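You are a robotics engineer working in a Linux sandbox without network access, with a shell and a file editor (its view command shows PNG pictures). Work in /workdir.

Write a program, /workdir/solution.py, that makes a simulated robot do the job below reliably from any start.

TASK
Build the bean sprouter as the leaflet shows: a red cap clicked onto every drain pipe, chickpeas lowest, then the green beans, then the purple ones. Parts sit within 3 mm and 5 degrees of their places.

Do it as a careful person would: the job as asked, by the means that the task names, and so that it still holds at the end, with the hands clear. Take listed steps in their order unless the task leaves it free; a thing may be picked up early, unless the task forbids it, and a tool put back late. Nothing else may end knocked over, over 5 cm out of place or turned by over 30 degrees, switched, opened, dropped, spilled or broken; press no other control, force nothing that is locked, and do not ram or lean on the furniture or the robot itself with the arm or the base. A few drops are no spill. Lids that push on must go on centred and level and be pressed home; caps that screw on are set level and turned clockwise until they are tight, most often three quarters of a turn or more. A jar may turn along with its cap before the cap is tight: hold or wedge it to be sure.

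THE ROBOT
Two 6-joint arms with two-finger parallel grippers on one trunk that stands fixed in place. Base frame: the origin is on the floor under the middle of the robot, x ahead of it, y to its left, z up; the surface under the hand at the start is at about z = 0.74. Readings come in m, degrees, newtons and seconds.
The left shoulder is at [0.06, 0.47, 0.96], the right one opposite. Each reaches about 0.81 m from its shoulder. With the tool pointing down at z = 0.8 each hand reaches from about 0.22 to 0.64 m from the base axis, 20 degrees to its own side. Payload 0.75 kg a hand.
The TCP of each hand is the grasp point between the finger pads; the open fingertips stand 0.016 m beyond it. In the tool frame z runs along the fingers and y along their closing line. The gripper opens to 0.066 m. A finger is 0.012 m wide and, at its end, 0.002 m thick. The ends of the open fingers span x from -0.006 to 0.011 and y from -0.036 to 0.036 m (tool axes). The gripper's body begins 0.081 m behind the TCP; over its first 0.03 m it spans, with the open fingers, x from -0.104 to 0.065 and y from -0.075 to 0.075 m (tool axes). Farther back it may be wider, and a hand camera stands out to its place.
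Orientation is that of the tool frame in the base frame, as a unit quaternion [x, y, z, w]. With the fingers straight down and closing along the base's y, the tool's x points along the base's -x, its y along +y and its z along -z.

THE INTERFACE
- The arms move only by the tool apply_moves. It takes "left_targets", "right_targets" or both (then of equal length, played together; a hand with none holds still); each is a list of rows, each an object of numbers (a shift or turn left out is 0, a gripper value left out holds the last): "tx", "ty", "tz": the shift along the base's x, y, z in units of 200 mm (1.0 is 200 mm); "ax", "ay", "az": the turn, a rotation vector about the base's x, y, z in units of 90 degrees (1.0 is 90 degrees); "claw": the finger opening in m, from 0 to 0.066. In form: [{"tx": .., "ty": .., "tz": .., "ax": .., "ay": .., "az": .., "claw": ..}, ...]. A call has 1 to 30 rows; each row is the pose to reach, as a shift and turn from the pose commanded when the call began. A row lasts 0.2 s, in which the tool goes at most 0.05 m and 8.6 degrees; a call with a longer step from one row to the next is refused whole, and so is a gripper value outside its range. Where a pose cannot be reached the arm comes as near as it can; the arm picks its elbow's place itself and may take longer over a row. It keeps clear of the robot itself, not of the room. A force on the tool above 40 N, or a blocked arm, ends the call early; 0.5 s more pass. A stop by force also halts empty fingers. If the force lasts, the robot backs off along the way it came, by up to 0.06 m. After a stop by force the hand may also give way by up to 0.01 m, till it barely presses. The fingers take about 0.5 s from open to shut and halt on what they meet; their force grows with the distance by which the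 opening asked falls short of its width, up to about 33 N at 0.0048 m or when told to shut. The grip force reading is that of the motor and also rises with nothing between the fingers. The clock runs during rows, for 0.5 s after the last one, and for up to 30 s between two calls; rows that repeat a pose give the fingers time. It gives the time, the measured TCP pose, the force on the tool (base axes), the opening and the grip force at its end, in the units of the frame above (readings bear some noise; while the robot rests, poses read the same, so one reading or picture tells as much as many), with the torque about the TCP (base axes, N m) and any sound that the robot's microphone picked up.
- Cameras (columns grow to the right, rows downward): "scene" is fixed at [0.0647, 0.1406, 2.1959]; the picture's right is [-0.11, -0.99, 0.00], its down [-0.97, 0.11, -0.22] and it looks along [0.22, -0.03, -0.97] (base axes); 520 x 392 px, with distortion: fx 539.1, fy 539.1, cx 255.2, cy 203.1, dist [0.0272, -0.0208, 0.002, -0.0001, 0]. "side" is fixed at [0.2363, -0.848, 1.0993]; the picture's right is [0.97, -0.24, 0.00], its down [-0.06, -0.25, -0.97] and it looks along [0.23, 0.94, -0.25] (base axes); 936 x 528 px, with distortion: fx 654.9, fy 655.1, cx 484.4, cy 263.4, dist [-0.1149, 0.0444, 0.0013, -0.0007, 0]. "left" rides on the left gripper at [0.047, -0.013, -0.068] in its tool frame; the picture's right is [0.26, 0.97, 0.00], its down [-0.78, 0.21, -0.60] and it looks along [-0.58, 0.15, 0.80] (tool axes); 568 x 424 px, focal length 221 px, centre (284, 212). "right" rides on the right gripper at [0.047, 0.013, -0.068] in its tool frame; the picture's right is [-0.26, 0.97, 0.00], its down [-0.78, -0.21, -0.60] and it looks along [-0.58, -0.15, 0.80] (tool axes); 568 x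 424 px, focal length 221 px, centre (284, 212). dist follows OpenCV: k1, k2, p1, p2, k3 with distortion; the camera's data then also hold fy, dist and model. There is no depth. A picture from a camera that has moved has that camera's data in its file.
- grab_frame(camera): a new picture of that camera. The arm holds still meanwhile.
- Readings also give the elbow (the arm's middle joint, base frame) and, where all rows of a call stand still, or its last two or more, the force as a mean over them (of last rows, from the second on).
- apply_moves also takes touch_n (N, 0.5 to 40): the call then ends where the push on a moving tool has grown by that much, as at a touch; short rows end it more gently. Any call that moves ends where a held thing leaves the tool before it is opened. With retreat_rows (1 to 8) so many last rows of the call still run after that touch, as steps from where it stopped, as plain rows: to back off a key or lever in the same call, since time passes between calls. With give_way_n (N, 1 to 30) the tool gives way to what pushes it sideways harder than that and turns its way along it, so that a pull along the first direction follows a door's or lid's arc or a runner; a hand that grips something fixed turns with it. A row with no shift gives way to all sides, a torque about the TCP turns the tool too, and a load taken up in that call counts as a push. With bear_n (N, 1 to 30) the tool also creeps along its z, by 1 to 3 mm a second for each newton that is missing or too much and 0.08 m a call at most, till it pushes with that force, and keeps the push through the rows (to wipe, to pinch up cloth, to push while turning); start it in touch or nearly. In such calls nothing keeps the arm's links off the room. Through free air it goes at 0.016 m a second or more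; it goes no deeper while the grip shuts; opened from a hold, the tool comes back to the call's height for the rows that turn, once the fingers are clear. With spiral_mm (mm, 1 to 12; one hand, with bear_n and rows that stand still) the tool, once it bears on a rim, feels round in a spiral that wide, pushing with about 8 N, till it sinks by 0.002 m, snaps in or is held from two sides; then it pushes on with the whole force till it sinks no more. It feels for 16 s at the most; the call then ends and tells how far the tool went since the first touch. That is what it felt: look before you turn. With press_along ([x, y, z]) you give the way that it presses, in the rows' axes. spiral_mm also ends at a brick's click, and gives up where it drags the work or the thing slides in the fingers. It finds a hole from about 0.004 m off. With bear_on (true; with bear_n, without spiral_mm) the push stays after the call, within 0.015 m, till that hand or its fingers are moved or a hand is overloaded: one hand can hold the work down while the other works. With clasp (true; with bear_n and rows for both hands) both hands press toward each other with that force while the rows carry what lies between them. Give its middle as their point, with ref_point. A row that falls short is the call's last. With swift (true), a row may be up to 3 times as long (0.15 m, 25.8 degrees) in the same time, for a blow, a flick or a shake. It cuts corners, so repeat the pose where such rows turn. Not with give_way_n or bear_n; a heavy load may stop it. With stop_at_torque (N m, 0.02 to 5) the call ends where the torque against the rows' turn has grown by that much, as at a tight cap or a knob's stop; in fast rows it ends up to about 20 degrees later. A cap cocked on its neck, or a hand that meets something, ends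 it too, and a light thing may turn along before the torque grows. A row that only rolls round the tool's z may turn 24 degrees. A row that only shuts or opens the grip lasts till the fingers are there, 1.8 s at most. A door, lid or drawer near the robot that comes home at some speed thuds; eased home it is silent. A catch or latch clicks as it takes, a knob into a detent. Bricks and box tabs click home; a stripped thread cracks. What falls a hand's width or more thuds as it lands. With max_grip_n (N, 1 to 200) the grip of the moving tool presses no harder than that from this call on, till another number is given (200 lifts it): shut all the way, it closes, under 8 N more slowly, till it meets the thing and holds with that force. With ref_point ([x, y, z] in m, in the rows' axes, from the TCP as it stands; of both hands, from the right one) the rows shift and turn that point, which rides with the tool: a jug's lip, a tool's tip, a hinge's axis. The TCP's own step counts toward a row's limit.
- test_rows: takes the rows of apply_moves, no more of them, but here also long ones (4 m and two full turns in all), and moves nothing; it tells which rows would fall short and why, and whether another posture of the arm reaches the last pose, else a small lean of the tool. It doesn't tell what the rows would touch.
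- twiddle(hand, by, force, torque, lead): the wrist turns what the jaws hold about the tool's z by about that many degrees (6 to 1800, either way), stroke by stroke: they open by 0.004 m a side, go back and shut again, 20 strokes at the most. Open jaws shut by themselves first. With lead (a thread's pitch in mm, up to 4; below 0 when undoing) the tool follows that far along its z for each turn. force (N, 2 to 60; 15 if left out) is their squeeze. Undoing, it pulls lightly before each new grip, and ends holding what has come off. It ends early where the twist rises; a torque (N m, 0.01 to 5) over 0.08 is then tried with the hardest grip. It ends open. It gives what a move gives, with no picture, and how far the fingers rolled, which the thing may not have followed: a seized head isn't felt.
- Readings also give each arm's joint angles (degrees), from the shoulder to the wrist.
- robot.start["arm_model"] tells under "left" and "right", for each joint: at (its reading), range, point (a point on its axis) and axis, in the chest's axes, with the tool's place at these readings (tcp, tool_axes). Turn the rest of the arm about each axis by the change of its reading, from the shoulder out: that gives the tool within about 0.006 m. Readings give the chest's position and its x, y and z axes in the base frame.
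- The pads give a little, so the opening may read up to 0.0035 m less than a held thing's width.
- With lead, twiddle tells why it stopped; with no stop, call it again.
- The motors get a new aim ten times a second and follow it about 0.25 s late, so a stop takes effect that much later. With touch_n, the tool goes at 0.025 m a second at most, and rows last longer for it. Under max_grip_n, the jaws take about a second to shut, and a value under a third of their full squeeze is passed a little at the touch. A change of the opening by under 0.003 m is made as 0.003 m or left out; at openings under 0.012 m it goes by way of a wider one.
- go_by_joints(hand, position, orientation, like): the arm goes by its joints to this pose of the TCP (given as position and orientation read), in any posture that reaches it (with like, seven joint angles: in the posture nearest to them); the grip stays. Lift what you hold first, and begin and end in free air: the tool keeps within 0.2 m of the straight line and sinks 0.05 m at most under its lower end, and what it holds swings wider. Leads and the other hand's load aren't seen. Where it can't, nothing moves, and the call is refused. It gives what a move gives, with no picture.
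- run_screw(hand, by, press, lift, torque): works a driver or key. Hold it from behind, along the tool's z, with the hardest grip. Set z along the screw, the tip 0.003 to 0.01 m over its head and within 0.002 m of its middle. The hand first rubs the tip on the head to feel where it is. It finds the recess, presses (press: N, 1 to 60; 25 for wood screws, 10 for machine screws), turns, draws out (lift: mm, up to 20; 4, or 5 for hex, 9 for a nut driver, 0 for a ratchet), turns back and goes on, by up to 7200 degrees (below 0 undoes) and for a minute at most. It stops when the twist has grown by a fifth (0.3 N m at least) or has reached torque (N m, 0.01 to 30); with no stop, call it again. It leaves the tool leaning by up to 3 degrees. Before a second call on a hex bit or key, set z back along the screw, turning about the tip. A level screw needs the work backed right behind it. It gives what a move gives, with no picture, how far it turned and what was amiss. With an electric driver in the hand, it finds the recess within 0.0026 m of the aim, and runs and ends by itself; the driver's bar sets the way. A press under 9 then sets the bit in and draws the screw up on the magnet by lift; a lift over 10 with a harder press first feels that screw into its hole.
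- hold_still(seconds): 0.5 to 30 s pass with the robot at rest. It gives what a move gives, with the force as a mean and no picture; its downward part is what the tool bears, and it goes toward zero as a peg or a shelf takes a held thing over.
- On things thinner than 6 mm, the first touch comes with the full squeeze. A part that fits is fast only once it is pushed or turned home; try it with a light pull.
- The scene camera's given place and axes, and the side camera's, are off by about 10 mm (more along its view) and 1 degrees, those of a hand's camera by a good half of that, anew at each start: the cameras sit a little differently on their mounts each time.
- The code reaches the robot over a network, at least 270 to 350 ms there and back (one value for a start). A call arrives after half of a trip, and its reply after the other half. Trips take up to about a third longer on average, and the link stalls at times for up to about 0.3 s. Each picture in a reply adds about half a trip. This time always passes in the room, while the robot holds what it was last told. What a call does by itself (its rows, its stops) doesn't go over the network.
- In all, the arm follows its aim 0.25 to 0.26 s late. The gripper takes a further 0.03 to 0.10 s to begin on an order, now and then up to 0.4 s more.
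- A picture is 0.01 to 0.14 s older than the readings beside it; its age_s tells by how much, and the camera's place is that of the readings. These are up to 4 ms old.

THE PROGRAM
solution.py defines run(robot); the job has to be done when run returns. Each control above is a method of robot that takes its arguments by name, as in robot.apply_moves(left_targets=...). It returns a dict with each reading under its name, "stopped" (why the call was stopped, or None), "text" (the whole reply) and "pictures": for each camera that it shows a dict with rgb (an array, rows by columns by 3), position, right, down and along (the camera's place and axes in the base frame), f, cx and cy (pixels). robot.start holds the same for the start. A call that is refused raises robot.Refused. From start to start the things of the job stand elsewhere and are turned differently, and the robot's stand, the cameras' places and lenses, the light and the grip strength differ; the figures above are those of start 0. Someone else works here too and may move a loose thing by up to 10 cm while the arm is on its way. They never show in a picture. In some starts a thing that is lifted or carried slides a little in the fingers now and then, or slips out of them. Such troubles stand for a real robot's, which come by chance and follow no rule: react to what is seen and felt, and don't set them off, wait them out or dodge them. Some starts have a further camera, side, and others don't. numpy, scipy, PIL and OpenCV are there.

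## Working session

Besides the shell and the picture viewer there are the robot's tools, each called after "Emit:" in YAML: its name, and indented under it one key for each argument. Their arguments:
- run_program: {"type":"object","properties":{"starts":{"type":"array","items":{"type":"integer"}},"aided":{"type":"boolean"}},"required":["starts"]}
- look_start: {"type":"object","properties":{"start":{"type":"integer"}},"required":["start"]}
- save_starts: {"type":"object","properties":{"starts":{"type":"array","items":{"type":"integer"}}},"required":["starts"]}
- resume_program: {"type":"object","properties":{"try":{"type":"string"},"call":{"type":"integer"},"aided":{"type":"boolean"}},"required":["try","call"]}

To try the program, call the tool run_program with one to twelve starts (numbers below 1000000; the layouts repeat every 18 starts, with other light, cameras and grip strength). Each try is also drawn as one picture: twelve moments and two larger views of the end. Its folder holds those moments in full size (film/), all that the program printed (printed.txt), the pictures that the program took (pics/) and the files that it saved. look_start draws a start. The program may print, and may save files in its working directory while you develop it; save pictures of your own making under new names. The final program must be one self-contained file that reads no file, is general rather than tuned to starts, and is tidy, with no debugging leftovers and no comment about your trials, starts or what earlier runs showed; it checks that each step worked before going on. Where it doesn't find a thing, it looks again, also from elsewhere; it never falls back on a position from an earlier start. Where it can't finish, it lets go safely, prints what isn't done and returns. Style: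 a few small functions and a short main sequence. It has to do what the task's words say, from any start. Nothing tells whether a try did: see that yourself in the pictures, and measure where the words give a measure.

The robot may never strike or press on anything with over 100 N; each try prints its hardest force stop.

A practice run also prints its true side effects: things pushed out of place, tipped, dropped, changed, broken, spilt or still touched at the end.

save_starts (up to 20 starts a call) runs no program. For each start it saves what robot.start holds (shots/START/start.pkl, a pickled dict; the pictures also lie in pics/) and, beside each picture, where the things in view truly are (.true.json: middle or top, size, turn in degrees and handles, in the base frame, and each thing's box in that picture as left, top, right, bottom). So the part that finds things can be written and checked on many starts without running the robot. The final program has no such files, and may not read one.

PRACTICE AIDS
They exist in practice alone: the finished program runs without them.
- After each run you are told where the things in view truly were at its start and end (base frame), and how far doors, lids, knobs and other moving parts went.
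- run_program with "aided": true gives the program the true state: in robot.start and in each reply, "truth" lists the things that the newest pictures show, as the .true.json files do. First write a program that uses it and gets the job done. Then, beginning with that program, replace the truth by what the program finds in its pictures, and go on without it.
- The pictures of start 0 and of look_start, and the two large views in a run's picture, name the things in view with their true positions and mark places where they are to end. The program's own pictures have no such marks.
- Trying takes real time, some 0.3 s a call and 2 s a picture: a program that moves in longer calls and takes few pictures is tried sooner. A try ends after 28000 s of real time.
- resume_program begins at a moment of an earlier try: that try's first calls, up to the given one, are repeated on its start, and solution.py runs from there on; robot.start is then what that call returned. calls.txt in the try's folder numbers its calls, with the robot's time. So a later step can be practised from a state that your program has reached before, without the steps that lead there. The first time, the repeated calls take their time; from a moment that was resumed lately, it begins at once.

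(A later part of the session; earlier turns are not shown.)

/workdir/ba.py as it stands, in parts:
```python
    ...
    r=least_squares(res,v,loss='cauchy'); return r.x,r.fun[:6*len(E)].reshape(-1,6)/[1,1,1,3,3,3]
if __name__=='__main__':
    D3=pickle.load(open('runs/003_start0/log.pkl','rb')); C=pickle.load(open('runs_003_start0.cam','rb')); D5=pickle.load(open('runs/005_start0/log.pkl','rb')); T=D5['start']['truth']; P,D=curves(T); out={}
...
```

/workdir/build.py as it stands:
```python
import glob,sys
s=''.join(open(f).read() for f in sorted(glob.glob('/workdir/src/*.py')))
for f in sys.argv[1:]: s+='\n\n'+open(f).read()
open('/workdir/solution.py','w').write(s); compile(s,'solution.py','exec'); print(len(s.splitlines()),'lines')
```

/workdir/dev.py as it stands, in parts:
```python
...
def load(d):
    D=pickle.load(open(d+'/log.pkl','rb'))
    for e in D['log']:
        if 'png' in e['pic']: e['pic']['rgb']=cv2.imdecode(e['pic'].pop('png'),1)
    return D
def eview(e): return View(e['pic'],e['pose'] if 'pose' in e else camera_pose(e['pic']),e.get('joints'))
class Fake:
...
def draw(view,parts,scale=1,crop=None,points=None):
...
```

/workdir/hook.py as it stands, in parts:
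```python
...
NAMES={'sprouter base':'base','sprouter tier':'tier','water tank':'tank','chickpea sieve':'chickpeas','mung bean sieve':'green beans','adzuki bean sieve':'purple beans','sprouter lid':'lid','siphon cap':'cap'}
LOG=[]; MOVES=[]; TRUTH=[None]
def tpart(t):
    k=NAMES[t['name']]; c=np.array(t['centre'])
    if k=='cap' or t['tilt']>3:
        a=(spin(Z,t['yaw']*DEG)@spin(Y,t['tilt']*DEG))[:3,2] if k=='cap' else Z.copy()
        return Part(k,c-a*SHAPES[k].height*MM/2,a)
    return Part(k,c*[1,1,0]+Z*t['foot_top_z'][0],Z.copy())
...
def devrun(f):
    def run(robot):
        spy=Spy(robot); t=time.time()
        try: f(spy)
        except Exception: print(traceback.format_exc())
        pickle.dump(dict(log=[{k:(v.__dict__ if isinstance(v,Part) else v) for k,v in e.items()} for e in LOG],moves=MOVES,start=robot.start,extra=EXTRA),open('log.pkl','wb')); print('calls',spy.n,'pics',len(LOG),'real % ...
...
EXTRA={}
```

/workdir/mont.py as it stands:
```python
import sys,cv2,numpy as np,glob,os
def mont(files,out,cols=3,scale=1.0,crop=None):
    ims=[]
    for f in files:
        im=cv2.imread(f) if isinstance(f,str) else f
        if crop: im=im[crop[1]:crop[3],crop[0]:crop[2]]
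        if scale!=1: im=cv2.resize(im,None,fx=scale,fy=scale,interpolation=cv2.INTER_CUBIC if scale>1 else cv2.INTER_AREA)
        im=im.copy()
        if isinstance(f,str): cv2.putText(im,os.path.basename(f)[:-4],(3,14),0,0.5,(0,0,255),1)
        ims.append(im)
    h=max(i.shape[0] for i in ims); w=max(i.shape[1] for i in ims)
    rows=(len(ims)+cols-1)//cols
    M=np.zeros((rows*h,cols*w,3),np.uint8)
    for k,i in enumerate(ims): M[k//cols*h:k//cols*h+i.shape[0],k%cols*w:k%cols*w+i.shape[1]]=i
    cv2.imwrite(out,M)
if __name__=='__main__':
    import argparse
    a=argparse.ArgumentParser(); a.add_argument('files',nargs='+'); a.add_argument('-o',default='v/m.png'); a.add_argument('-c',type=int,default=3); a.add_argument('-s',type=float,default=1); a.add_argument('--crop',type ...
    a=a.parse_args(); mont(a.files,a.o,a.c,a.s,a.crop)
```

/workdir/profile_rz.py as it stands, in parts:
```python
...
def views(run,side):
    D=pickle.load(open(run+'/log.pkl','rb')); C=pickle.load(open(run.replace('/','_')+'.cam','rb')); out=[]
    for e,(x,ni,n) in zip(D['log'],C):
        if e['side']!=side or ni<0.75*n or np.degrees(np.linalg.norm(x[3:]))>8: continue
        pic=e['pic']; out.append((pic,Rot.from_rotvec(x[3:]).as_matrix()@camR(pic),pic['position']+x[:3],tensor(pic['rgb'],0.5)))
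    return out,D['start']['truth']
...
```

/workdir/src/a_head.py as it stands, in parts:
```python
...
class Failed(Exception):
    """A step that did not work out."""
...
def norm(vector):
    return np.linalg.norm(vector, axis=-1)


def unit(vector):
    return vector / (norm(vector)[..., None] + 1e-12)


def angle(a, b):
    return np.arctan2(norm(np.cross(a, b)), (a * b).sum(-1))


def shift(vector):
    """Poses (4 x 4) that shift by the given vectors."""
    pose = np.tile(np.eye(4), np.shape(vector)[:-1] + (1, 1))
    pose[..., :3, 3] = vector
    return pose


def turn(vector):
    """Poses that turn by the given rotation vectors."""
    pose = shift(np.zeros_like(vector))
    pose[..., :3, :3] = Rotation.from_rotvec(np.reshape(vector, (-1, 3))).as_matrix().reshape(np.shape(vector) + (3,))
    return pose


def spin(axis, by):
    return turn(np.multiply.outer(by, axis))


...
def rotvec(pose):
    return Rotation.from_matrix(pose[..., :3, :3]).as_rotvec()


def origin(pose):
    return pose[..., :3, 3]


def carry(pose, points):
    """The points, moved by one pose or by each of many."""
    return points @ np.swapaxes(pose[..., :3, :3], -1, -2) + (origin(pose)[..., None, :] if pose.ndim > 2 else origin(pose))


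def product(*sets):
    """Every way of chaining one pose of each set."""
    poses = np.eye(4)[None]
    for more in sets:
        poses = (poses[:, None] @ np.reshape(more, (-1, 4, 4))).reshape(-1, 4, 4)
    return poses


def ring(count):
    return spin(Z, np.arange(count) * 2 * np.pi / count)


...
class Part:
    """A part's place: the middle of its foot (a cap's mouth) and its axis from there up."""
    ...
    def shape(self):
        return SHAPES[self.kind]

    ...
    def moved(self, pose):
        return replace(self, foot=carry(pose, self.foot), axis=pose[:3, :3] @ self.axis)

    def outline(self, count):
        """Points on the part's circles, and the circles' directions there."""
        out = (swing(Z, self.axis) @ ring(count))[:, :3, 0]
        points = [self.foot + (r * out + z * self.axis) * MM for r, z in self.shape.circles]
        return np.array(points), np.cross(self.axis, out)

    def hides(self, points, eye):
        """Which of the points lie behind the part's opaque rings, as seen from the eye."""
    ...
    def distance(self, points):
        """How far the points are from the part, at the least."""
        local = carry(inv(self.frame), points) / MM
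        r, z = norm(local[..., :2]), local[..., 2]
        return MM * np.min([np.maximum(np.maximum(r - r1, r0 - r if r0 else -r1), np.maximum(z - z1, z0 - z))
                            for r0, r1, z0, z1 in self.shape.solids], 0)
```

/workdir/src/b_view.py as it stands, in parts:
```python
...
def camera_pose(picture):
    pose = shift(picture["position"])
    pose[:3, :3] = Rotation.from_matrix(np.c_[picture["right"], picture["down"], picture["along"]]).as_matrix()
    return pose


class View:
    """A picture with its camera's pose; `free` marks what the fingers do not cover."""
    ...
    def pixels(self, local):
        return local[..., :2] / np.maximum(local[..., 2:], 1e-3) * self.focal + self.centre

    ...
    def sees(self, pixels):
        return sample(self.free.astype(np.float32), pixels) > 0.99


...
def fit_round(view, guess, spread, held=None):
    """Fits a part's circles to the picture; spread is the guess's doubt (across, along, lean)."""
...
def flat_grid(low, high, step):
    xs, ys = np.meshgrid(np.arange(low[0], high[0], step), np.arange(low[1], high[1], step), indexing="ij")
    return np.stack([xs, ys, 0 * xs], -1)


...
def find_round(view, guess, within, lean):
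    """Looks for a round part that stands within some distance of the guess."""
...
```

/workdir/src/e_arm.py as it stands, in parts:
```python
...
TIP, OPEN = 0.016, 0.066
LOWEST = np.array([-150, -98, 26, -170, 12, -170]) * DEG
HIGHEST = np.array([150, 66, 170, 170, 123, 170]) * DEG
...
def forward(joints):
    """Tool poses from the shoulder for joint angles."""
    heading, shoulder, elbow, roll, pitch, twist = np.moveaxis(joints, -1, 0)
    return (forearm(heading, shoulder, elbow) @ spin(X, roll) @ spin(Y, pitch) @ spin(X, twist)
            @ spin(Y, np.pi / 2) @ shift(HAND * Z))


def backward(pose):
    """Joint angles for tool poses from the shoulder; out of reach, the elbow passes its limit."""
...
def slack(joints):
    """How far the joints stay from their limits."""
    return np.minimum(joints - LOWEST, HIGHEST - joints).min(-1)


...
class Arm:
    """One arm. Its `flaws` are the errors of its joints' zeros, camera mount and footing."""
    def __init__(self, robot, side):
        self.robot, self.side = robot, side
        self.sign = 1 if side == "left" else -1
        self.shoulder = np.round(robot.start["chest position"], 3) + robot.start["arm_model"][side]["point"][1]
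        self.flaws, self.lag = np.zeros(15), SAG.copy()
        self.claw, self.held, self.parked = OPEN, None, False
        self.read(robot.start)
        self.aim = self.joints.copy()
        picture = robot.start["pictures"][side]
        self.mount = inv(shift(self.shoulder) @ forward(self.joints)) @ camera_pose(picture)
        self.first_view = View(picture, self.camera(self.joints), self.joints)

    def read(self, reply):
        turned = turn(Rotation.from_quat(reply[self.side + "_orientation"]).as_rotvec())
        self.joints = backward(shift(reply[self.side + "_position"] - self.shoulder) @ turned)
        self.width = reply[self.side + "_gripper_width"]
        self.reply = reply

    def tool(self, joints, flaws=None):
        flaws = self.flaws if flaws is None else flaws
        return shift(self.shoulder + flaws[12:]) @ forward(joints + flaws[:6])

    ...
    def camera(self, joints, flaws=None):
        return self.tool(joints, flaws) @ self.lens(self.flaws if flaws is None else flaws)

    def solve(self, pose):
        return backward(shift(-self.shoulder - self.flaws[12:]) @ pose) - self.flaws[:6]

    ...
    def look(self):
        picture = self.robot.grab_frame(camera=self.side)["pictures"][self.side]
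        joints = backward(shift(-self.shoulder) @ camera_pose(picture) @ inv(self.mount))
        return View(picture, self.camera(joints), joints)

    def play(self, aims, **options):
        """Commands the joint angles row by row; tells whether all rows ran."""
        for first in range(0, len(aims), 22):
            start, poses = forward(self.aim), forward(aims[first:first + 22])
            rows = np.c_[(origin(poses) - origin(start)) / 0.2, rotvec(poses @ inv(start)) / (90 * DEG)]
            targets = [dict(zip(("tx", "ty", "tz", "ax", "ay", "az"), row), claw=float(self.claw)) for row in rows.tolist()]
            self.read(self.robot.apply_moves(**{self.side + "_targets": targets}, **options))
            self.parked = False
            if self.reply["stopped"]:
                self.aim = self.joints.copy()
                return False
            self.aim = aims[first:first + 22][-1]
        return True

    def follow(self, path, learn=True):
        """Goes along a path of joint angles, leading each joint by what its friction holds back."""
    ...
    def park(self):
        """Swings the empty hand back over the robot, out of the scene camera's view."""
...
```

```bash
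cd /workdir; python3 - <<'EOF'
s=open('src/e_arm.py').read()
s=s.replace('''        joints = backward(shift(-self.shoulder) @ camera_pose(picture) @ inv(self.mount))
        return View(picture, self.camera(joints), joints)
''','''        view = View(picture, self.camera(self.joints), self.joints)
        if self.held or self.claw == OPEN:
            self.views[bool(self.held)] = view
        return view
''').replace("self.first_view = View(picture, self.camera(self.joints), self.joints)","self.views = [View(picture, self.camera(self.joints))] * 2")
open('src/e_arm.py','w').write(s)
EOF
cat > src/f_plan.py <<'EOF'


# ---------------------------------------------------------------- planning

BOARD_HALF = np.array([0.1675, 0.145])
NEAR_EDGE, LEAFLET = 0.24, 0.68
LIFT = 0.05


def block(counts, near, far):
    """Points that fill a block between two rectangles (z, x0, x1, y0, y1), in mm."""
    u, v, w = (share.ravel() for share in np.meshgrid(*(np.linspace(0, 1, n) for n in counts)))
    z, x0, x1, y0, y1 = (np.array(near) + w[:, None] * np.subtract(far, near)).T
    return np.c_[x0 + u * (x1 - x0), y0 + v * (y1 - y0), z] * MM


FINGER = np.r_[block((3, 2, 10), (16, -6, 6, 0, 2), (-42, -27, 27, 0, 26)),
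               block((3, 2, 2), (-57, -27, 27, 0, 30), (-72, -27, 27, 0, 30))]
BODY = np.r_[block((4, 8, 2), (-72, -22, 22, -75, 75), (-98, -33, 33, -75, 75)),
             block((2, 4, 2), (-70, 45, 65, -30, 30), (-95, 45, 65, -30, 30)),
             block((5, 3, 2), (-95, -105, -35, -22, 22), (-138, -112, -35, -22, 22)),
             block((3, 3, 4), (-125, -40, 40, -40, 40), (-235, -40, 40, -40, 40))]


def hand_points(opening, held=None):
    """The hand and what it holds as points in the tool frame, each with the room it needs."""
    finger = FINGER + opening / 2 * Y
    points = np.r_[finger, finger * [1, -1, 1], BODY]
    room = np.interp(-points[:, 2], [-TIP, 0.07], [1 * MM, 8 * MM])
    if held:
        rim = held.outline(16)[0].reshape(-1, 3)
        return np.r_[points, rim], np.r_[room, np.full(len(rim), 5 * MM)]
    return points, room


class Bench:
    """What is known to stand on the table: the boards' poses, the loose parts and the stack."""

    def __init__(self):
        self.boards, self.loose, self.stack = [], [], []

    def over_boards(self, points):
        """How far the points lie outside the boards' outlines, seen from above."""
        return np.min([(abs(carry(inv(board), points)[..., :2]) - BOARD_HALF).max(-1) for board in self.boards], 0)

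    def level(self, points):
        return np.where(self.over_boards(points) < 0, BOARD, TABLE)

    def gaps(self, points, skip=None):
        """The points' distances from the furniture and from each part."""
        x, z = points[..., 0], points[..., 2]
        gaps = [z - TABLE, np.maximum(self.over_boards(points) - 2 * MM, z - BOARD), LEAFLET + (z - TABLE) / 2 - x]
        return np.array(gaps + [part.distance(points) for part in self.loose + self.stack if part is not skip])

    def crowding(self, poses, hand, skip=None):
        """A cost for the hand coming close to things at each pose, endless where it touches."""
        points, room = hand
        gaps = (self.gaps(carry(poses, points), skip) - room).min(-1)
        return np.where(gaps.min(0) > 0, np.exp(-abs(gaps[2:]) / (6 * MM)).sum(0), np.inf)


def choose(arm, bench, poses, costs, hand, skip=None, lift=LIFT):
    """The least cost and its pose among those that the arm reaches from above, touching nothing."""
    joints = arm.solve(poses)
    room = np.minimum(slack(joints), slack(arm.solve(shift(lift * Z) @ poses)))
    costs = costs + np.where(room > 0, np.exp(-abs(room) / (8 * DEG)), np.inf) + 0.05 * norm(joints - arm.joints)
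    order, best = np.argsort(costs), (np.inf, None)
    for first in range(0, len(order), 40):
        batch = order[first:first + 40]
        if costs[batch[0]] >= best[0]:
            break
        totals = costs[batch] + bench.crowding(poses[batch], hand, skip)
        if totals.min() < best[0]:
            best = totals.min(), poses[batch[totals.argmin()]]
    return best


def travel(arm, bench, goal):
    """Swings the hand to a pose, as high over the things as the way needs."""
    if goal is None:
        raise Failed("no way to get there")
    points, room = hand_points(arm.claw, arm.held)
    ends = np.array([arm.pose, goal])
    for rise in (0, 0.03, 0.06, 0.1, 0.15, 0.2, 0.25):
        high = shift(np.outer(ends[:, 2, 3].min() + rise - ends[:, 2, 3], Z).clip(0)) @ ends
        high = arm.solve(high).clip(LOWEST, HIGHEST)
        gaps = (bench.gaps(carry(arm.tool(np.linspace(*high, 20)), points)) - room).min((0, 2))
        if gaps.min() > 12 * MM:
            break
    path = np.r_[np.linspace(arm.joints, high[0], 3)[1:], np.linspace(high[1], arm.solve(goal), 3)]
    path = path[abs(np.diff(np.r_[[arm.joints], path], axis=0)).max(1) > 1e-6]
    if len(path) and not arm.follow(path):
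        raise Failed("the hand met something on its way")


def downward(tilts):
    """Turns of the tool: fingers down, then tilted about their closing line."""
    return spin(Y, np.pi - np.array(tilts) * DEG)


def viewpoint(arm, bench, part, turns, costs, distance=0.16):
    """A pose with one of the given turns from which the hand's camera sees the part well."""
    view, lens = arm.views[bool(arm.held)], arm.lens(arm.flaws)
    across = flat_grid((-0.9, -0.7), (0.91, 0.3), 0.15).reshape(-1, 3)
    spots = carry(lens, np.concatenate([unit(across + Z) * distance * more for more in (1, 1.25, 1.6)]))
    far = np.repeat([0, 0.3, 0.8], len(across)) + 0.3 * np.tile(norm(across + 0.3 * Y), 3)
    poses = product(shift(part.middle), turns, shift(-spots))
    costs = np.add.outer(costs, far).ravel()
    fine = slack(arm.solve(poses)) > 0
    poses, costs = poses[fine], costs[fine]
    if not len(poses):
        return None
    rim = part.outline(12)[0][:2].reshape(-1, 3)
    rim = part.middle + (rim - part.middle) * (1 + 10 / part.shape.radius)
    local = carry(inv(poses), rim)
    seen = view.sees(view.pixels(carry(inv(lens), local)))
    if arm.held:
        seen &= ~arm.held.hides(local, origin(lens))
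    eyes = origin(poses @ lens)
    for other in bench.loose + bench.stack:
        if other is not part and norm(other.foot - part.foot) < 0.15:
            seen &= ~other.hides(part.top[None], eyes[:, None])
    slant = angle(eyes - part.middle, Z)
    costs = costs + 4 * (1 - seen.mean(1)) + (slant / (50 * DEG)) ** 4
    points, room = hand_points(arm.claw, arm.held)
    return choose(arm, bench, poses, costs, (points, room + arm.doubt), lift=0)[1]


def calibrate(arm, sightings):
    """Finds the arm's flaws from (part, joints, fit in the camera's frame) and moves the parts to match."""
    parts = list({id(part): part for part, _, _ in sightings}.values())
    which = [parts.index(part) for part, _, _ in sightings]
    joints = np.array([joints for _, joints, _ in sightings])
    ends = np.array([[seen.middle, seen.axis] for _, _, seen in sightings])
    noise = norm(ends[:, :1]) / 0.16
    usual = np.r_[[3 * DEG] * 6, [6 * MM] * 3, [0.6 * DEG] * 3, [10 * MM] * 3]
    before = np.array([part.middle for part in parts])
    trust = np.array([[30, 30, 1 if part.kind == "base" else 6] for part in parts]) * MM

    def misfit(values):
        cameras = arm.camera(joints, values[:15] * usual)
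        middles, axes = np.einsum("nij,nkj->kni", cameras[:, :3, :3], ends)
        moves = values[15:].reshape(-1, 3)
        off = np.c_[(middles + origin(cameras) - (before + moves * trust)[which]) / (0.6 * MM), axes[:, :2] / (0.5 * DEG)]
        off = off / noise
        return np.r_[(off / (1 + (off ** 2).mean(1, keepdims=True) / 4) ** 0.375).ravel(), values]

    fit = least_squares(misfit, np.r_[arm.flaws / usual, np.zeros(before.size)])
    arm.flaws = fit.x[:15] * usual
    for part, move in zip(parts, fit.x[15:].reshape(-1, 3) * trust):
        part.foot = part.foot + move
    return fit.fun[:5 * len(sightings)].reshape(-1, 5)
EOF
sed -i 's/self.claw, self.held, self.parked = OPEN, None, False/self.claw, self.held, self.parked, self.doubt = OPEN, None, False, 0.035/' src/e_arm.py
cat > x1.py <<'EOF'
def true_bench(robot):
    b=Bench()
    for t in TRUTH[0]:
        if 'board' in t['name']: b.boards.append(shift(t['centre'])@spin(Z,(t['yaw']+90)*DEG))
        elif t['name'] in NAMES and 'foot_top_z' in t: b.loose.append(tpart(t))
    return b
TURNS=product(ring(24),downward([-20,0,15,30]))
def cal_arm(arm,bench,kinds):
    sight=[]; marks=[p for k in kinds for p in bench.loose if p.kind==k]; orig={id(p):p.foot.copy() for p in marks}
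    for i,(yaw,tilt) in enumerate([(0,0),(0,25),(-80,0),(80,0),(40,30),(-40,30),(130,15),(-130,15),(0,-20),(0,0),(60,15),(-60,15)]):
        part=marks[i%len(marks)]; d=part.foot-arm.shoulder
        want=spin(Z,np.arctan2(d[1],d[0])+yaw*DEG)@downward(tilt)
        t=time.time(); goal=viewpoint(arm,bench,part,TURNS,norm(rotvec(TURNS@inv(want)))*1.5,0.17); t1=time.time()
        if goal is None: print('no view'); continue
        travel(arm,bench,goal); arm.robot.tag='cal '+part.kind; view=arm.look()
        fit=find_round(view,part,0.05,5*DEG) if len(sight)<4 else fit_round(view,part,(4*MM,4*MM,2*DEG)); t2=time.time()
        print(arm.side,part.kind,(arm.joints/DEG).round(),'miss',origin(inv(goal)@arm.pose)/MM,'fit',(fit.foot-part.foot)/MM,fit.axis[:2]/DEG,'%.2f'%fit.quality,'t %.1f %.1f'%(t1-t,t2-t1))
        if fit.quality>.45:
            sight.append((part,view.joints,fit.moved(inv(view.pose))))
            for p in marks: p.foot=orig[id(p)].copy()
            r=calibrate(arm,sight)
    print(arm.flaws[:6]/DEG,arm.flaws[6:9]/MM,arm.flaws[9:12]/DEG,arm.flaws[12:]/MM,'rms',np.sqrt((r**2).mean(0)),[(p.foot-orig[id(p)])/MM for p in marks])
    arm.doubt=0.012
    EXTRA[arm.side]=dict(flaws=arm.flaws.copy(),sight=[(p.kind,j,s.__dict__) for p,j,s in sight])
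@devrun
def run(robot):
    L,R=Arm(robot,'left'),Arm(robot,'right'); L.park(); R.park(); robot.tag='scene'; robot.grab_frame(camera='scene')
    rng=np.random.default_rng(0)
    for arm,kinds in ((L,['tank','base']),(R,['purple beans','base','lid'])):
        TRUTH[0]=LOG[0]['truth']; bench=true_bench(robot); cal_arm(arm,bench,kinds)
        for p in sorted(bench.loose,key=lambda p:np.arctan2(*(p.foot-arm.shoulder)[:2])):
            if (p.foot[1]>0)!=(arm is L) or p.kind not in('cap','tier','chickpeas'): continue
            for k in range(2 if p.kind=='cap' else 1):
                d=p.foot-arm.shoulder; want=spin(Z,np.arctan2(d[1],d[0])+(k-.5)*100*DEG*(p.kind=='cap'))@downward(0)
                goal=viewpoint(arm,bench,p,TURNS,norm(rotvec(TURNS@inv(want))),0.13 if p.kind=='cap' else .16)
                travel(arm,bench,goal); robot.tag=p.kind; v=arm.look(); v.entry['part']=p
        travel(arm,bench,shift(arm.shoulder+[.3,-.15*arm.sign,.05])@spin(Z,-30*DEG*arm.sign)@downward(0)); arm.park()
EOF
python3 build.py hook.py x1.py
cat > fake.py <<'EOF'
from dev import *
class Rob:
    class Refused(Exception): pass
    def __init__(s,k):
        s.start=pickle.load(open(f'shots/{k}/start.pkl','rb')); s.start['truth']=json.load(open(f'shots/{k}/pics/000_scene.true.json'))['things']; s.r=dict(s.start); s.P={}
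        for h in('left','right'): s.P[h]=shift(s.start[h+'_position'])@turn(Rotation.from_quat(s.start[h+'_orientation']).as_rotvec())
    def rep(s):
        for h in s.P: s.r[h+'_position']=origin(s.P[h]).tolist(); s.r[h+'_orientation']=Rotation.from_matrix(s.P[h][:3,:3]).as_quat().tolist()
        return dict(s.r)
    def go_by_joints(s,hand,position,orientation,like): s.P[hand]=shift(position)@turn(Rotation.from_quat(orientation).as_rotvec()); return s.rep()
    def apply_moves(s,**kw):
        for h in s.P:
            if h+'_targets' in kw:
                P0=s.P[h].copy()
                for r in kw[h+'_targets']:
                    P=turn(np.array([r['ax'],r['ay'],r['az']])*90*DEG)@P0; P[:3,3]=origin(P0)+.2*np.array([r['tx'],r['ty'],r['tz']]); d=inv(s.P[h])@P
                    assert norm(origin(d))<.05 and norm(rotvec(d))<8.6*DEG; s.P[h]=P
        return s.rep()
    def grab_frame(s,camera): return dict(pictures=s.start['pictures'],truth=s.start['truth'])
if __name__=='__main__':
    exec(open(sys.argv[1]).read()); import os; r=Rob(int(sys.argv[2])); os.chdir('/tmp'); run(r)
EOF
time python3 fake.py x1.py 0 2>&1 | tail -32
```

```text
727 lines
left tank [-31.  10. 104.  -0.  64.  -1.] miss [ -2.97  -0.2  -10.53] fit [ 47.38  24.15 -15.  ] [ 6.43 -4.83] 0.24 t 0.6 1.1
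left base [-44.  32.  76.  -0.  57.   1.] miss [-0.   -0.15 -0.  ] fit [ 51.19  12.49 -10.97] [-3.71  1.5 ] 0.22 t 0.2 1.1
left tank [-30.  12. 104.  -0.  64.  75.] miss [ 0. -0. -0.] fit [53.33 -4.17 -6.87] [-2.27  4.34] 0.21 t 0.2 1.2
left base [-44.  47.  48.   0.  85. -74.] miss [0. 0. 0.] fit [ -1.84 -39.94   2.66] [6.16 3.71] 0.24 t 0.1 1.0
left tank [-52.   4. 120.  38.  49. -90.] miss [-0.  0.  0.] fit [47.59 25.86 -2.6 ] [-3.53 -2.84] 0.25 t 0.4 1.3
left base [-33.  30.  84. -31.  53.  73.] miss [-0.  0.  0.] fit [ 37.65 -39.66  -1.42] [5.34 7.17] 0.28 t 0.1 1.3
left tank [ -38.   26.   85.    9.   82. -145.] miss [-0.  0.  0.] fit [-46.67   5.13  -3.85] [-0.4   1.71] 0.24 t 0.3 1.3
left base [-41.  53.  45.  -0.  82. 139.] miss [0. 0. 0.] fit [ 13.36 -31.21  -4.11] [9.28 0.95] 0.20 t 0.2 1.4
left tank [-31.  28.  82.  -1.  90.  -1.] miss [0. 0. 0.] fit [ 20.68  31.6  -15.88] [-0.11 -1.16] 0.28 t 0.3 1.0
left base [-45.  46.  51.  -0.  83.  -0.] miss [-0. -0.  0.] fit [ 27.29  22.22 -11.47] [0.17 0.26] 0.24 t 0.1 1.8
left tank [-43.   8. 112.  17.  57. -83.] miss [-0. -0. -0.] fit [-41.38  30.93   3.73] [-1.19 13.56] 0.26 t 0.5 1.8
left base [-38.  38.  66. -15.  71.  72.] miss [-0.  0.  0.] fit [ 25.98 -17.34 -20.55] [ 3.25 -8.18] 0.27 t 0.1 1.0
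Traceback (most recent call last):
  File "/workdir/hook.py", line 35, in run
    try: f(spy)
         ~^^^^^
  File "<string>", line 30, in run
  File "<string>", line 22, in cal_arm
UnboundLocalError: cannot access local variable 'r' where it is not associated with a value

calls 29 pics 13 real 18
real	0m20.280s
user	0m26.293s
sys	0m0.500s
```

Emit:
run_program:
  starts: [0,10]
  aided: true

```text
start 0: the program ran to its end; ended at 5 s after 3 calls; force stops 0; side effects: none; picture: runs/008_start0/film.png
truly, at the start (base frame, m): sprouter base middle [0.481, 0.062, 0.762], turned -106.0 degrees; sprouter tier middle [0.608, 0.437, 0.774], turned -146.0 degrees; chickpea sieve middle [0.557, -0.108, 0.766], turned -90.0 degrees; sprouter tier middle [0.543, 0.249, 0.774], turned -99.0 degrees; mung bean sieve middle [0.599, -0.272, 0.766], turned -14.0 degrees; sprouter tier middle [0.422, 0.414, 0.774], turned -99.0 degrees; adzuki bean sieve middle [0.412, -0.108, 0.766], turned -90.0 degrees; water tank middle [0.399, 0.271, 0.774], turned -99.0 degrees; sprouter lid middle [0.431, -0.287, 0.77], turned -4.0 degrees; siphon cap middle [0.311, 0.32, 0.761], turned -179.0 degrees; siphon cap middle [0.299, 0.262, 0.761], turned -117.0 degrees; siphon cap middle [0.337, -0.159, 0.761], turned -139.0 degrees; siphon cap middle [0.258, -0.159, 0.749], turned 179.0 degrees; dark bamboo board middle [0.457, -0.18, 0.75], turned -90.0 degrees; light bamboo board middle [0.455, 0.335, 0.75], turned -99.0 degrees
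truly, at the end (base frame, m): sprouter base middle [0.481, 0.062, 0.762], turned -106.0 degrees; sprouter tier middle [0.608, 0.437, 0.774], turned -146.0 degrees; chickpea sieve middle [0.557, -0.108, 0.766], turned -90.0 degrees; sprouter tier middle [0.543, 0.249, 0.774], turned -99.0 degrees; mung bean sieve middle [0.599, -0.272, 0.766], turned -14.0 degrees; sprouter tier middle [0.422, 0.414, 0.774], turned -99.0 degrees; adzuki bean sieve middle [0.412, -0.108, 0.766], turned -90.0 degrees; water tank middle [0.399, 0.271, 0.774], turned -99.0 degrees; sprouter lid middle [0.431, -0.287, 0.77], turned -4.0 degrees; siphon cap middle [0.311, 0.32, 0.761], turned -179.0 degrees; siphon cap middle [0.299, 0.262, 0.761], turned -117.0 degrees; siphon cap middle [0.337, -0.159, 0.761], turned -139.0 degrees; siphon cap middle [0.258, -0.159, 0.749], turned 179.0 degrees
Traceback (most recent call last):
  File "solution.py", line 684, in run
    try: f(spy)
         ~^^^^^
  File "solution.py", line 720, in run
    TRUTH[0]=LOG[0]['truth']; bench=true_bench(robot); cal_arm(arm,bench,kinds)
                                                       ~~~~~~~^^^^^^^^^^^^^^^^^
  File "solution.py", line 703, in cal_arm
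    t=time.time(); goal=viewpoint(arm,bench,part,TURNS,norm(rotvec(TURNS@inv(want)))*1.5,0.17); t1=time.time()
                        ~~~~~~~~~^^^^^^^^^^^^^^^^^^^^^^^^^^^^^^^^^^^^^^^^^^^^^^^^^^^^^^^^^^^^^
  File "solution.py", line 621, in viewpoint
    return choose(arm, bench, poses, costs, (points, room + arm.doubt), lift=0)[1]
           ~~~~~~^^^^^^^^^^^^^^^^^^^^^^^^^^^^^^^^^^^^^^^^^^^^^^^^^^^^^^^^^^^^^^
  File "solution.py", line 567, in choose
    totals = costs[batch] + bench.crowding(poses[batch], hand, skip)
                            ~~~~~~~~~~~~~~^^^^^^^^^^^^^^^^^^^^^^^^^^
  File "solution.py", line 553, in crowding
    gaps = (self.gaps(carry(poses, points), skip) - room).min(-1)
            ~~~~~~~~~^^^^^^^^^^^^^^^^^^^^^^^^^^^^
  File "solution.py", line 547, in gaps
    gaps = [z - TABLE, np.maximum(self.over_boards(points) - 2 * MM, z - BOARD), LEAFLET + (z - TABLE) / 2 - x]
                                  ~~~~~~~~~~~~~~~~^^^^^^^^
  File "solution.py", line 539, in over_boards
    return np.min([(abs(carry(inv(board), points)[..., :2]) - BOARD_HALF).max(-1) for board in self.boards], 0)
           ~~~~~~^^^^^^^^^^^^^^^^^^^^^^^^^^^^^^^^^^^^^^^^^^^^^^^^^^^^^^^^^^^^^^^^^^^^^^^^^^^^^^^^^^^^^^^^^^^^^^
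ValueError: zero-size array to reduction operation minimum which has no identity

calls 3 pics 1 real 6

start 10: the program ran to its end; ended at 5 s after 3 calls; force stops 0; side effects: none; picture: runs/008_start10/film.png
truly, at the start (base frame, m): sprouter base middle [0.612, -0.085, 0.762], turned 67.0 degrees; sprouter tier middle [0.644, 0.263, 0.774], turned -107.0 degrees; chickpea sieve middle [0.593, -0.256, 0.766], turned -84.0 degrees; sprouter tier middle [0.607, 0.088, 0.774], turned -90.0 degrees; mung bean sieve middle [0.635, -0.437, 0.766], turned -18.0 degrees; sprouter tier middle [0.474, 0.3, 0.774], turned 26.0 degrees; adzuki bean sieve middle [0.459, -0.277, 0.766], turned -73.0 degrees; water tank middle [0.466, 0.122, 0.774], turned -94.0 degrees; sprouter lid middle [0.49, -0.455, 0.77], turned 92.0 degrees; siphon cap middle [0.344, 0.33, 0.749], turned 86.0 degrees; siphon cap middle [0.372, 0.062, 0.761], turned 129.0 degrees; siphon cap middle [0.32, -0.292, 0.752], turned 170.0 degrees; siphon cap middle [0.362, -0.41, 0.764], turned -90.0 degrees; dark bamboo board middle [0.507, -0.33, 0.75], turned -90.0 degrees; light bamboo board middle [0.507, 0.16, 0.75], turned -90.0 degrees
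truly, at the end (base frame, m): sprouter base middle [0.612, -0.085, 0.762], turned 67.0 degrees; sprouter tier middle [0.644, 0.263, 0.774], turned -107.0 degrees; chickpea sieve middle [0.593, -0.256, 0.766], turned -84.0 degrees; sprouter tier middle [0.607, 0.088, 0.774], turned -90.0 degrees; mung bean sieve middle [0.635, -0.437, 0.766], turned -18.0 degrees; sprouter tier middle [0.474, 0.3, 0.774], turned 26.0 degrees; adzuki bean sieve middle [0.459, -0.277, 0.766], turned -73.0 degrees; water tank middle [0.466, 0.122, 0.774], turned -94.0 degrees; sprouter lid middle [0.49, -0.455, 0.77], turned 92.0 degrees; siphon cap middle [0.344, 0.33, 0.749], turned 86.0 degrees; siphon cap middle [0.372, 0.062, 0.761], turned 129.0 degrees; siphon cap middle [0.32, -0.292, 0.752], turned 170.0 degrees; siphon cap middle [0.362, -0.41, 0.764], turned -90.0 degrees
Traceback (most recent call last):
  File "solution.py", line 684, in run
    try: f(spy)
         ~^^^^^
  File "solution.py", line 720, in run
    TRUTH[0]=LOG[0]['truth']; bench=true_bench(robot); cal_arm(arm,bench,kinds)
                                                       ~~~~~~~^^^^^^^^^^^^^^^^^
  File "solution.py", line 703, in cal_arm
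    t=time.time(); goal=viewpoint(arm,bench,part,TURNS,norm(rotvec(TURNS@inv(want)))*1.5,0.17); t1=time.time()
                        ~~~~~~~~~^^^^^^^^^^^^^^^^^^^^^^^^^^^^^^^^^^^^^^^^^^^^^^^^^^^^^^^^^^^^^
  File "solution.py", line 621, in viewpoint
    return choose(arm, bench, poses, costs, (points, room + arm.doubt), lift=0)[1]
           ~~~~~~^^^^^^^^^^^^^^^^^^^^^^^^^^^^^^^^^^^^^^^^^^^^^^^^^^^^^^^^^^^^^^
  File "solution.py", line 567, in choose
    totals = costs[batch] + bench.crowding(poses[batch], hand, skip)
                            ~~~~~~~~~~~~~~^^^^^^^^^^^^^^^^^^^^^^^^^^
  File "solution.py", line 553, in crowding
    gaps = (self.gaps(carry(poses, points), skip) - room).min(-1)
            ~~~~~~~~~^^^^^^^^^^^^^^^^^^^^^^^^^^^^
  File "solution.py", line 547, in gaps
    gaps = [z - TABLE, np.maximum(self.over_boards(points) - 2 * MM, z - BOARD), LEAFLET + (z - TABLE) / 2 - x]
                                  ~~~~~~~~~~~~~~~~^^^^^^^^
  File "solution.py", line 539, in over_boards
    return np.min([(abs(carry(inv(board), points)[..., :2]) - BOARD_HALF).max(-1) for board in self.boards], 0)
           ~~~~~~^^^^^^^^^^^^^^^^^^^^^^^^^^^^^^^^^^^^^^^^^^^^^^^^^^^^^^^^^^^^^^^^^^^^^^^^^^^^^^^^^^^^^^^^^^^^^^
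ValueError: zero-size array to reduction operation minimum which has no identity

calls 3 pics 1 real 5
```

```bash
cd /workdir; python3 -c "
from dev import *
D=load('runs/008_start10')
for t in D['log'][0]['truth']: print(t)
print()
for t in D['start']['truth'][-6:]: print(t)
"
```

```text
{'name': 'sprouter base', 'centre': [0.612, -0.085, 0.762], 'size': [0.124, 0.124, 0.045], 'yaw': 67.0, 'tilt': 0, 'foot_top_z': [0.74, 0.785]}
{'name': 'sprouter tier', 'centre': [0.644, 0.263, 0.774], 'size': [0.112, 0.112, 0.044], 'yaw': -107.0, 'tilt': 0, 'foot_top_z': [0.752, 0.796]}
{'name': 'chickpea sieve', 'centre': [0.593, -0.256, 0.766], 'size': [0.095, 0.095, 0.028], 'yaw': -84.0, 'tilt': 0, 'foot_top_z': [0.752, 0.78]}
{'name': 'sprouter tier', 'centre': [0.607, 0.088, 0.774], 'size': [0.112, 0.112, 0.044], 'yaw': -90.0, 'tilt': 0, 'foot_top_z': [0.752, 0.796]}
{'name': 'mung bean sieve', 'centre': [0.635, -0.437, 0.766], 'size': [0.095, 0.095, 0.028], 'yaw': -18.0, 'tilt': 0, 'foot_top_z': [0.752, 0.78]}
{'name': 'sprouter tier', 'centre': [0.474, 0.3, 0.774], 'size': [0.112, 0.112, 0.044], 'yaw': 26.0, 'tilt': 0, 'foot_top_z': [0.752, 0.796]}
{'name': 'adzuki bean sieve', 'centre': [0.459, -0.277, 0.766], 'size': [0.095, 0.095, 0.028], 'yaw': -73.0, 'tilt': 0, 'foot_top_z': [0.752, 0.78]}
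{'name': 'water tank', 'centre': [0.466, 0.122, 0.774], 'size': [0.112, 0.112, 0.044], 'yaw': -94.0, 'tilt': 0, 'foot_top_z': [0.752, 0.796]}
{'name': 'sprouter lid', 'centre': [0.49, -0.455, 0.77], 'size': [0.114, 0.114, 0.036], 'yaw': 92.0, 'tilt': 0, 'foot_top_z': [0.752, 0.788]}
{'name': 'siphon cap', 'centre': [0.344, 0.33, 0.749], 'size': [0.018, 0.018, 0.024], 'yaw': 86.0, 'tilt': 89, 'foot_top_z': [0.736, 0.761]}
{'name': 'siphon cap', 'centre': [0.372, 0.062, 0.761], 'size': [0.018, 0.018, 0.024], 'yaw': 129.0, 'tilt': 90, 'foot_top_z': [0.752, 0.77]}
{'name': 'siphon cap', 'centre': [0.32, -0.292, 0.752], 'size': [0.018, 0.018, 0.024], 'yaw': 170.0, 'tilt': 180, 'foot_top_z': [0.74, 0.764]}
{'name': 'siphon cap', 'centre': [0.362, -0.41, 0.764], 'size': [0.018, 0.018, 0.024], 'yaw': -90.0, 'tilt': 0, 'foot_top_z': [0.752, 0.776]}

{'name': 'siphon cap', 'centre': [0.344, 0.33, 0.749], 'size': [0.018, 0.018, 0.024], 'yaw': 86.0, 'tilt': 89, 'foot_top_z': [0.736, 0.761]}
{'name': 'siphon cap', 'centre': [0.372, 0.062, 0.761], 'size': [0.018, 0.018, 0.024], 'yaw': 129.0, 'tilt': 90, 'foot_top_z': [0.752, 0.77]}
{'name': 'siphon cap', 'centre': [0.32, -0.292, 0.752], 'size': [0.018, 0.018, 0.024], 'yaw': 170.0, 'tilt': 180, 'foot_top_z': [0.74, 0.764]}
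{'name': 'siphon cap', 'centre': [0.362, -0.41, 0.764], 'size': [0.018, 0.018, 0.024], 'yaw': -90.0, 'tilt': 0, 'foot_top_z': [0.752, 0.776]}
{'name': 'dark bamboo board', 'centre': [0.507, -0.33, 0.75], 'size': [0.29, 0.335, 0.02], 'yaw': -90.0, 'tilt': 0, 'foot_top_z': [0.74, 0.76]}
{'name': 'light bamboo board', 'centre': [0.507, 0.16, 0.75], 'size': [0.29, 0.335, 0.02], 'yaw': -90.0, 'tilt': 0, 'foot_top_z': [0.74, 0.76]}
```

```bash
cd /workdir; sed -i "s/TRUTH\[0\]=LOG\[0\]\['truth'\]; bench=true_bench(robot)/TRUTH[0]=LOG[0]['truth']+[t for t in robot.start['truth'] if 'board' in t['name']]; bench=true_bench(robot)/" x1.py; sed -i "s/print(traceback.format_exc())/print(traceback.format_exc()[-900:])/" hook.py; python3 build.py hook.py x1.py
```

```text
727 lines
```

Emit:
run_program:
  starts: [0]
  aided: true

```text
start 0: the program ran to its end; ended at 204 s after 84 calls; force stops 0; side effects: none; picture: runs/009_start0/film.png
truly, at the start (base frame, m): sprouter base middle [0.481, 0.062, 0.762], turned -106.0 degrees; sprouter tier middle [0.608, 0.437, 0.774], turned -146.0 degrees; chickpea sieve middle [0.557, -0.108, 0.766], turned -90.0 degrees; sprouter tier middle [0.543, 0.249, 0.774], turned -99.0 degrees; mung bean sieve middle [0.599, -0.272, 0.766], turned -14.0 degrees; sprouter tier middle [0.422, 0.414, 0.774], turned -99.0 degrees; adzuki bean sieve middle [0.412, -0.108, 0.766], turned -90.0 degrees; water tank middle [0.399, 0.271, 0.774], turned -99.0 degrees; sprouter lid middle [0.431, -0.287, 0.77], turned -4.0 degrees; siphon cap middle [0.311, 0.32, 0.761], turned -179.0 degrees; siphon cap middle [0.299, 0.262, 0.761], turned -117.0 degrees; siphon cap middle [0.337, -0.159, 0.761], turned -139.0 degrees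; siphon cap middle [0.258, -0.159, 0.749], turned 179.0 degrees; dark bamboo board middle [0.457, -0.18, 0.75], turned -90.0 degrees; light bamboo board middle [0.455, 0.335, 0.75], turned -99.0 degrees
truly, at the end (base frame, m): sprouter base middle [0.481, 0.062, 0.762], turned -106.0 degrees; sprouter tier middle [0.608, 0.437, 0.774], turned -146.0 degrees; chickpea sieve middle [0.557, -0.108, 0.766], turned -90.0 degrees; sprouter tier middle [0.543, 0.249, 0.774], turned -99.0 degrees; mung bean sieve middle [0.599, -0.272, 0.766], turned -14.0 degrees; sprouter tier middle [0.422, 0.414, 0.774], turned -99.0 degrees; adzuki bean sieve middle [0.412, -0.108, 0.766], turned -90.0 degrees; water tank middle [0.399, 0.271, 0.774], turned -99.0 degrees; sprouter lid middle [0.431, -0.287, 0.77], turned -4.0 degrees; siphon cap middle [0.311, 0.32, 0.761], turned -179.0 degrees; siphon cap middle [0.299, 0.262, 0.761], turned -117.0 degrees; siphon cap middle [0.337, -0.159, 0.761], turned -139.0 degrees; siphon cap middle [0.258, -0.159, 0.749], turned 179.0 degrees
0.31] [-0.86 -0.14] 0.78 t 0.4 9.8
left base [-43.  50.  44.   4.  87. 136.] miss [-2.16 -1.41  3.35] fit [ 0.75  0.53 -0.25] [-1.12 -0.65] 0.68 t 0.1 11.3
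left tank [-33.  29.  82.   3.  90.  -3.] miss [-0.46  1.43 -2.59] fit [-0.52  0.38 -0.09] [-0.34 -0.47] 0.83 t 0.5 7.9
left base [-47.  46.  53.   5.  82.  -2.] miss [ 1.37 -0.62  3.97] fit [-0.21  0.26 -0.22] [ 0.09 -0.27] 0.78 t 0.2 4.4
left tank [-45.   8. 112.  22.  56. -85.] miss [-0.9  -0.4  -3.86] fit [ 0.18  0.65 -0.24] [-0.34 -0.15] 0.78 t 0.3 5.3
left base [-39.  39.  67. -10.  70.  71.] miss [ 2.12 -0.26  4.73] fit [-0.03  0.44  0.21] [ 0.07 -0.28] 0.69 t 0.1 7.2
[ 0.8  -0.18 -0.27 -4.3   0.1   1.04] [ 0.74  1.09 -3.51] [-1.17 -0.15 -0.07] [0.22 1.08 0.7 ] rms [0.25 0.27 0.26 0.54 0.39] [array([ 0.37, -4.59,  0.49]), array([-2.33, -5.18, -0.02])]
right purple beans [46. 37. 73. -0. 70.  1.] miss [ 1.71 -2.27  2.36] fit [  2.89 -10.95  -3.34] [0.89 1.3 ] 0.77 t 0.2 6.9
right base [55. 43. 61. -7. 49. 14.] miss [0.65 1.24 3.27] fit [ 3.33 -4.3   0.91] [0.76 0.92] 0.64 t 0.1 4.8
right lid [ 28.  19. 103.  -0.  58.  74.] miss [ 0.03 -1.48 -5.72] fit [1.47 2.19 1.72] [ 0.31 -0.26] 0.77 t 0.2 6.5
right purple beans [ 46.  38.  72.   0.  72. -75.] miss [-1.59 -0.78  5.23] fit [-1.57  3.5   0.38] [ 1.04 -0.4 ] 0.80 t 0.2 9.0
right base [ 43.  48.  51.  24.  64. -55.] miss [ 2.72 -0.41 -0.53] fit [-1.78  1.36  0.43] [0.66 0.3 ] 0.67 t 0.1 3.7
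right lid [ 32.  13. 113. -15.  47.  58.] miss [-2.84  5.09 -4.5 ] fit [-0.36 -0.34  0.05] [-0.01 -0.3 ] 0.80 t 0.2 5.5
right purple beans [  39.   45.   61.   10.   88. -143.] miss [2.52 2.96 3.7 ] fit [-1.39  0.19 -0.79] [ 0.8  -0.07] 0.72 t 0.2 6.6
right base [ 47.  55.  37.  10.  74. 150.] miss [ 0.8  -1.87  0.15] fit [2.44 2.83 2.05] [-0.14 -1.01] 0.71 t 0.1 9.4
right lid [26. 41. 68. -1. 92. -4.] miss [1.26 1.48 2.37] fit [-0.38 -0.77 -0.12] [0.31 0.42] 0.80 t 0.2 5.9
right purple beans [45. 39. 70.  0. 73. -1.] miss [-1.41  0.2  -0.91] fit [ 1.02 -0.01  0.21] [-0.59  0.1 ] 0.76 t 0.2 3.6
right base [ 52.  52.  43.  12.  78. -55.] miss [ 2.65 -0.44  0.29] fit [ 0.5  -1.75 -0.59] [0.16 0.71] 0.69 t 0.1 4.6
right lid [ 36.  10. 109. -16.  57.  75.] miss [-2.37  2.25 -4.76] fit [-0.83  0.66  0.88] [-0.18 -0.11] 0.80 t 0.2 8.5
[ 0.51  0.51 -1.31 -0.47 -1.41  0.1 ] [ 0.79  3.16 -4.14] [0.1  0.09 0.04] [-1.87 -0.7  -4.32] rms [0.71 0.42 0.49 0.78 0.53] [array([ 6.06,  2.47, -1.84]), array([2.99, 0.49, 0.04]), array([7.8 , 3.31, 2.02])]
calls 84 pics 37 real 249
```

```bash
cd /workdir; head -12 runs/009_start0/printed.txt; cat > t3.py <<'EOF'
from dev import *
D=load(sys.argv[1]); ims=[]
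for e in D['log']:
    if e['tag'] in('cap','tier','chickpeas'):
        a=Arm(Fake(D['start']),e['cam']); a.flaws=D['extra'][e['cam']]['flaws']; v=eview(e)
        tips=np.array([[x,y,16] for x in(-6,6) for y in(-35,-33,33,35)])*MM
        ims.append(draw(v,[Part(**e['part'])],1,points=carry(a.tool(e['joints']),tips)))
        print(origin(inv(shift(a.shoulder)@forward(e['joints']))@camera_pose(e['pic']))/MM, (origin(camera_pose(e['pic']))-origin(shift(a.shoulder)@forward(e['joints'])@a.mount))/MM)
mont(ims,'v/m.png',3,1)
EOF
python3 t3.py runs/009_start0
```

```text
left tank [-31.  11. 104.  -0.  64.  -1.] miss [ 0.65 -2.73 -0.62] fit [ 3.6  12.13 -6.66] [-0.76 -3.88] 0.82 t 0.5 7.3
left base [-44.  34.  75.   3.  58.   2.] miss [-4.33  4.87 -1.39] fit [-2.46 -9.27  1.02] [ 0.1  -0.35] 0.74 t 0.1 5.6
left tank [-32.  12. 105.   4.  64.  74.] miss [ 0.37 -4.5   1.29] fit [ 4.51  4.39 -0.2 ] [-1.34 -1.28] 0.82 t 0.3 6.0
left base [-46.  50.  45.   5.  87. -76.] miss [-0.06  1.02  4.85] fit [-1.09  0.5  -0.86] [0.62 0.85] 0.76 t 0.1 10.0
left tank [-53.   6. 119.  41.  49. -92.] miss [-5.15 -3.05 -0.89] fit [ 1.02 -0.11 -0.11] [-0.23  0.5 ] 0.79 t 0.2 5.6
left base [-35.  30.  85. -27.  53.  71.] miss [ 3.04 -7.92  4.04] fit [-0.21  0.56 -0.21] [-0.28 -0.57] 0.66 t 0.1 6.9
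left tank [ -36.   30.   80.   14.   82. -143.] miss [ 2.94 -1.58 -2.71] fit [1.04 0.11 0.31] [-0.86 -0.14] 0.78 t 0.4 9.8
left base [-43.  50.  44.   4.  87. 136.] miss [-2.16 -1.41  3.35] fit [ 0.75  0.53 -0.25] [-1.12 -0.65] 0.68 t 0.1 11.3
left tank [-33.  29.  82.   3.  90.  -3.] miss [-0.46  1.43 -2.59] fit [-0.52  0.38 -0.09] [-0.34 -0.47] 0.83 t 0.5 7.9
left base [-47.  46.  53.   5.  82.  -2.] miss [ 1.37 -0.62  3.97] fit [-0.21  0.26 -0.22] [ 0.09 -0.27] 0.78 t 0.2 4.4
left tank [-45.   8. 112.  22.  56. -85.] miss [-0.9  -0.4  -3.86] fit [ 0.18  0.65 -0.24] [-0.34 -0.15] 0.78 t 0.3 5.3
left base [-39.  39.  67. -10.  70.  71.] miss [ 2.12 -0.26  4.73] fit [-0.03  0.44  0.21] [ 0.07 -0.28] 0.69 t 0.1 7.2
[ 48.16 -11.31 -67.59] [-0.23  0.23 -0.2 ]
[ 48.12 -11.55 -67.89] [-0.26 -0.03  0.07]
[ 48.21 -11.11 -68.01] [-0.22  0.41  0.23]
[ 48.83 -12.5  -67.92] [-1.22  0.7   0.09]
[ 47.46 -11.21 -67.69] [ 0.36  0.33 -0.1 ]
[ 48.9  -12.67 -68.01] [-1.17  1.08  0.19]
[ 47.63 -11.31 -67.9 ] [0.22 0.19 0.1 ]
[ 48.56  11.96 -68.27] [-0.04  0.28 -0.1 ]
[ 48.    13.75 -68.49] [-2.14  0.01  0.19]
[ 48.72  11.7  -68.54] [-0.19  0.04  0.18]
[ 47.8   13.69 -68.35] [-2.13  0.21  0.04]
[ 48.54  12.39 -68.42] [-0.38  0.61  0.06]
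```

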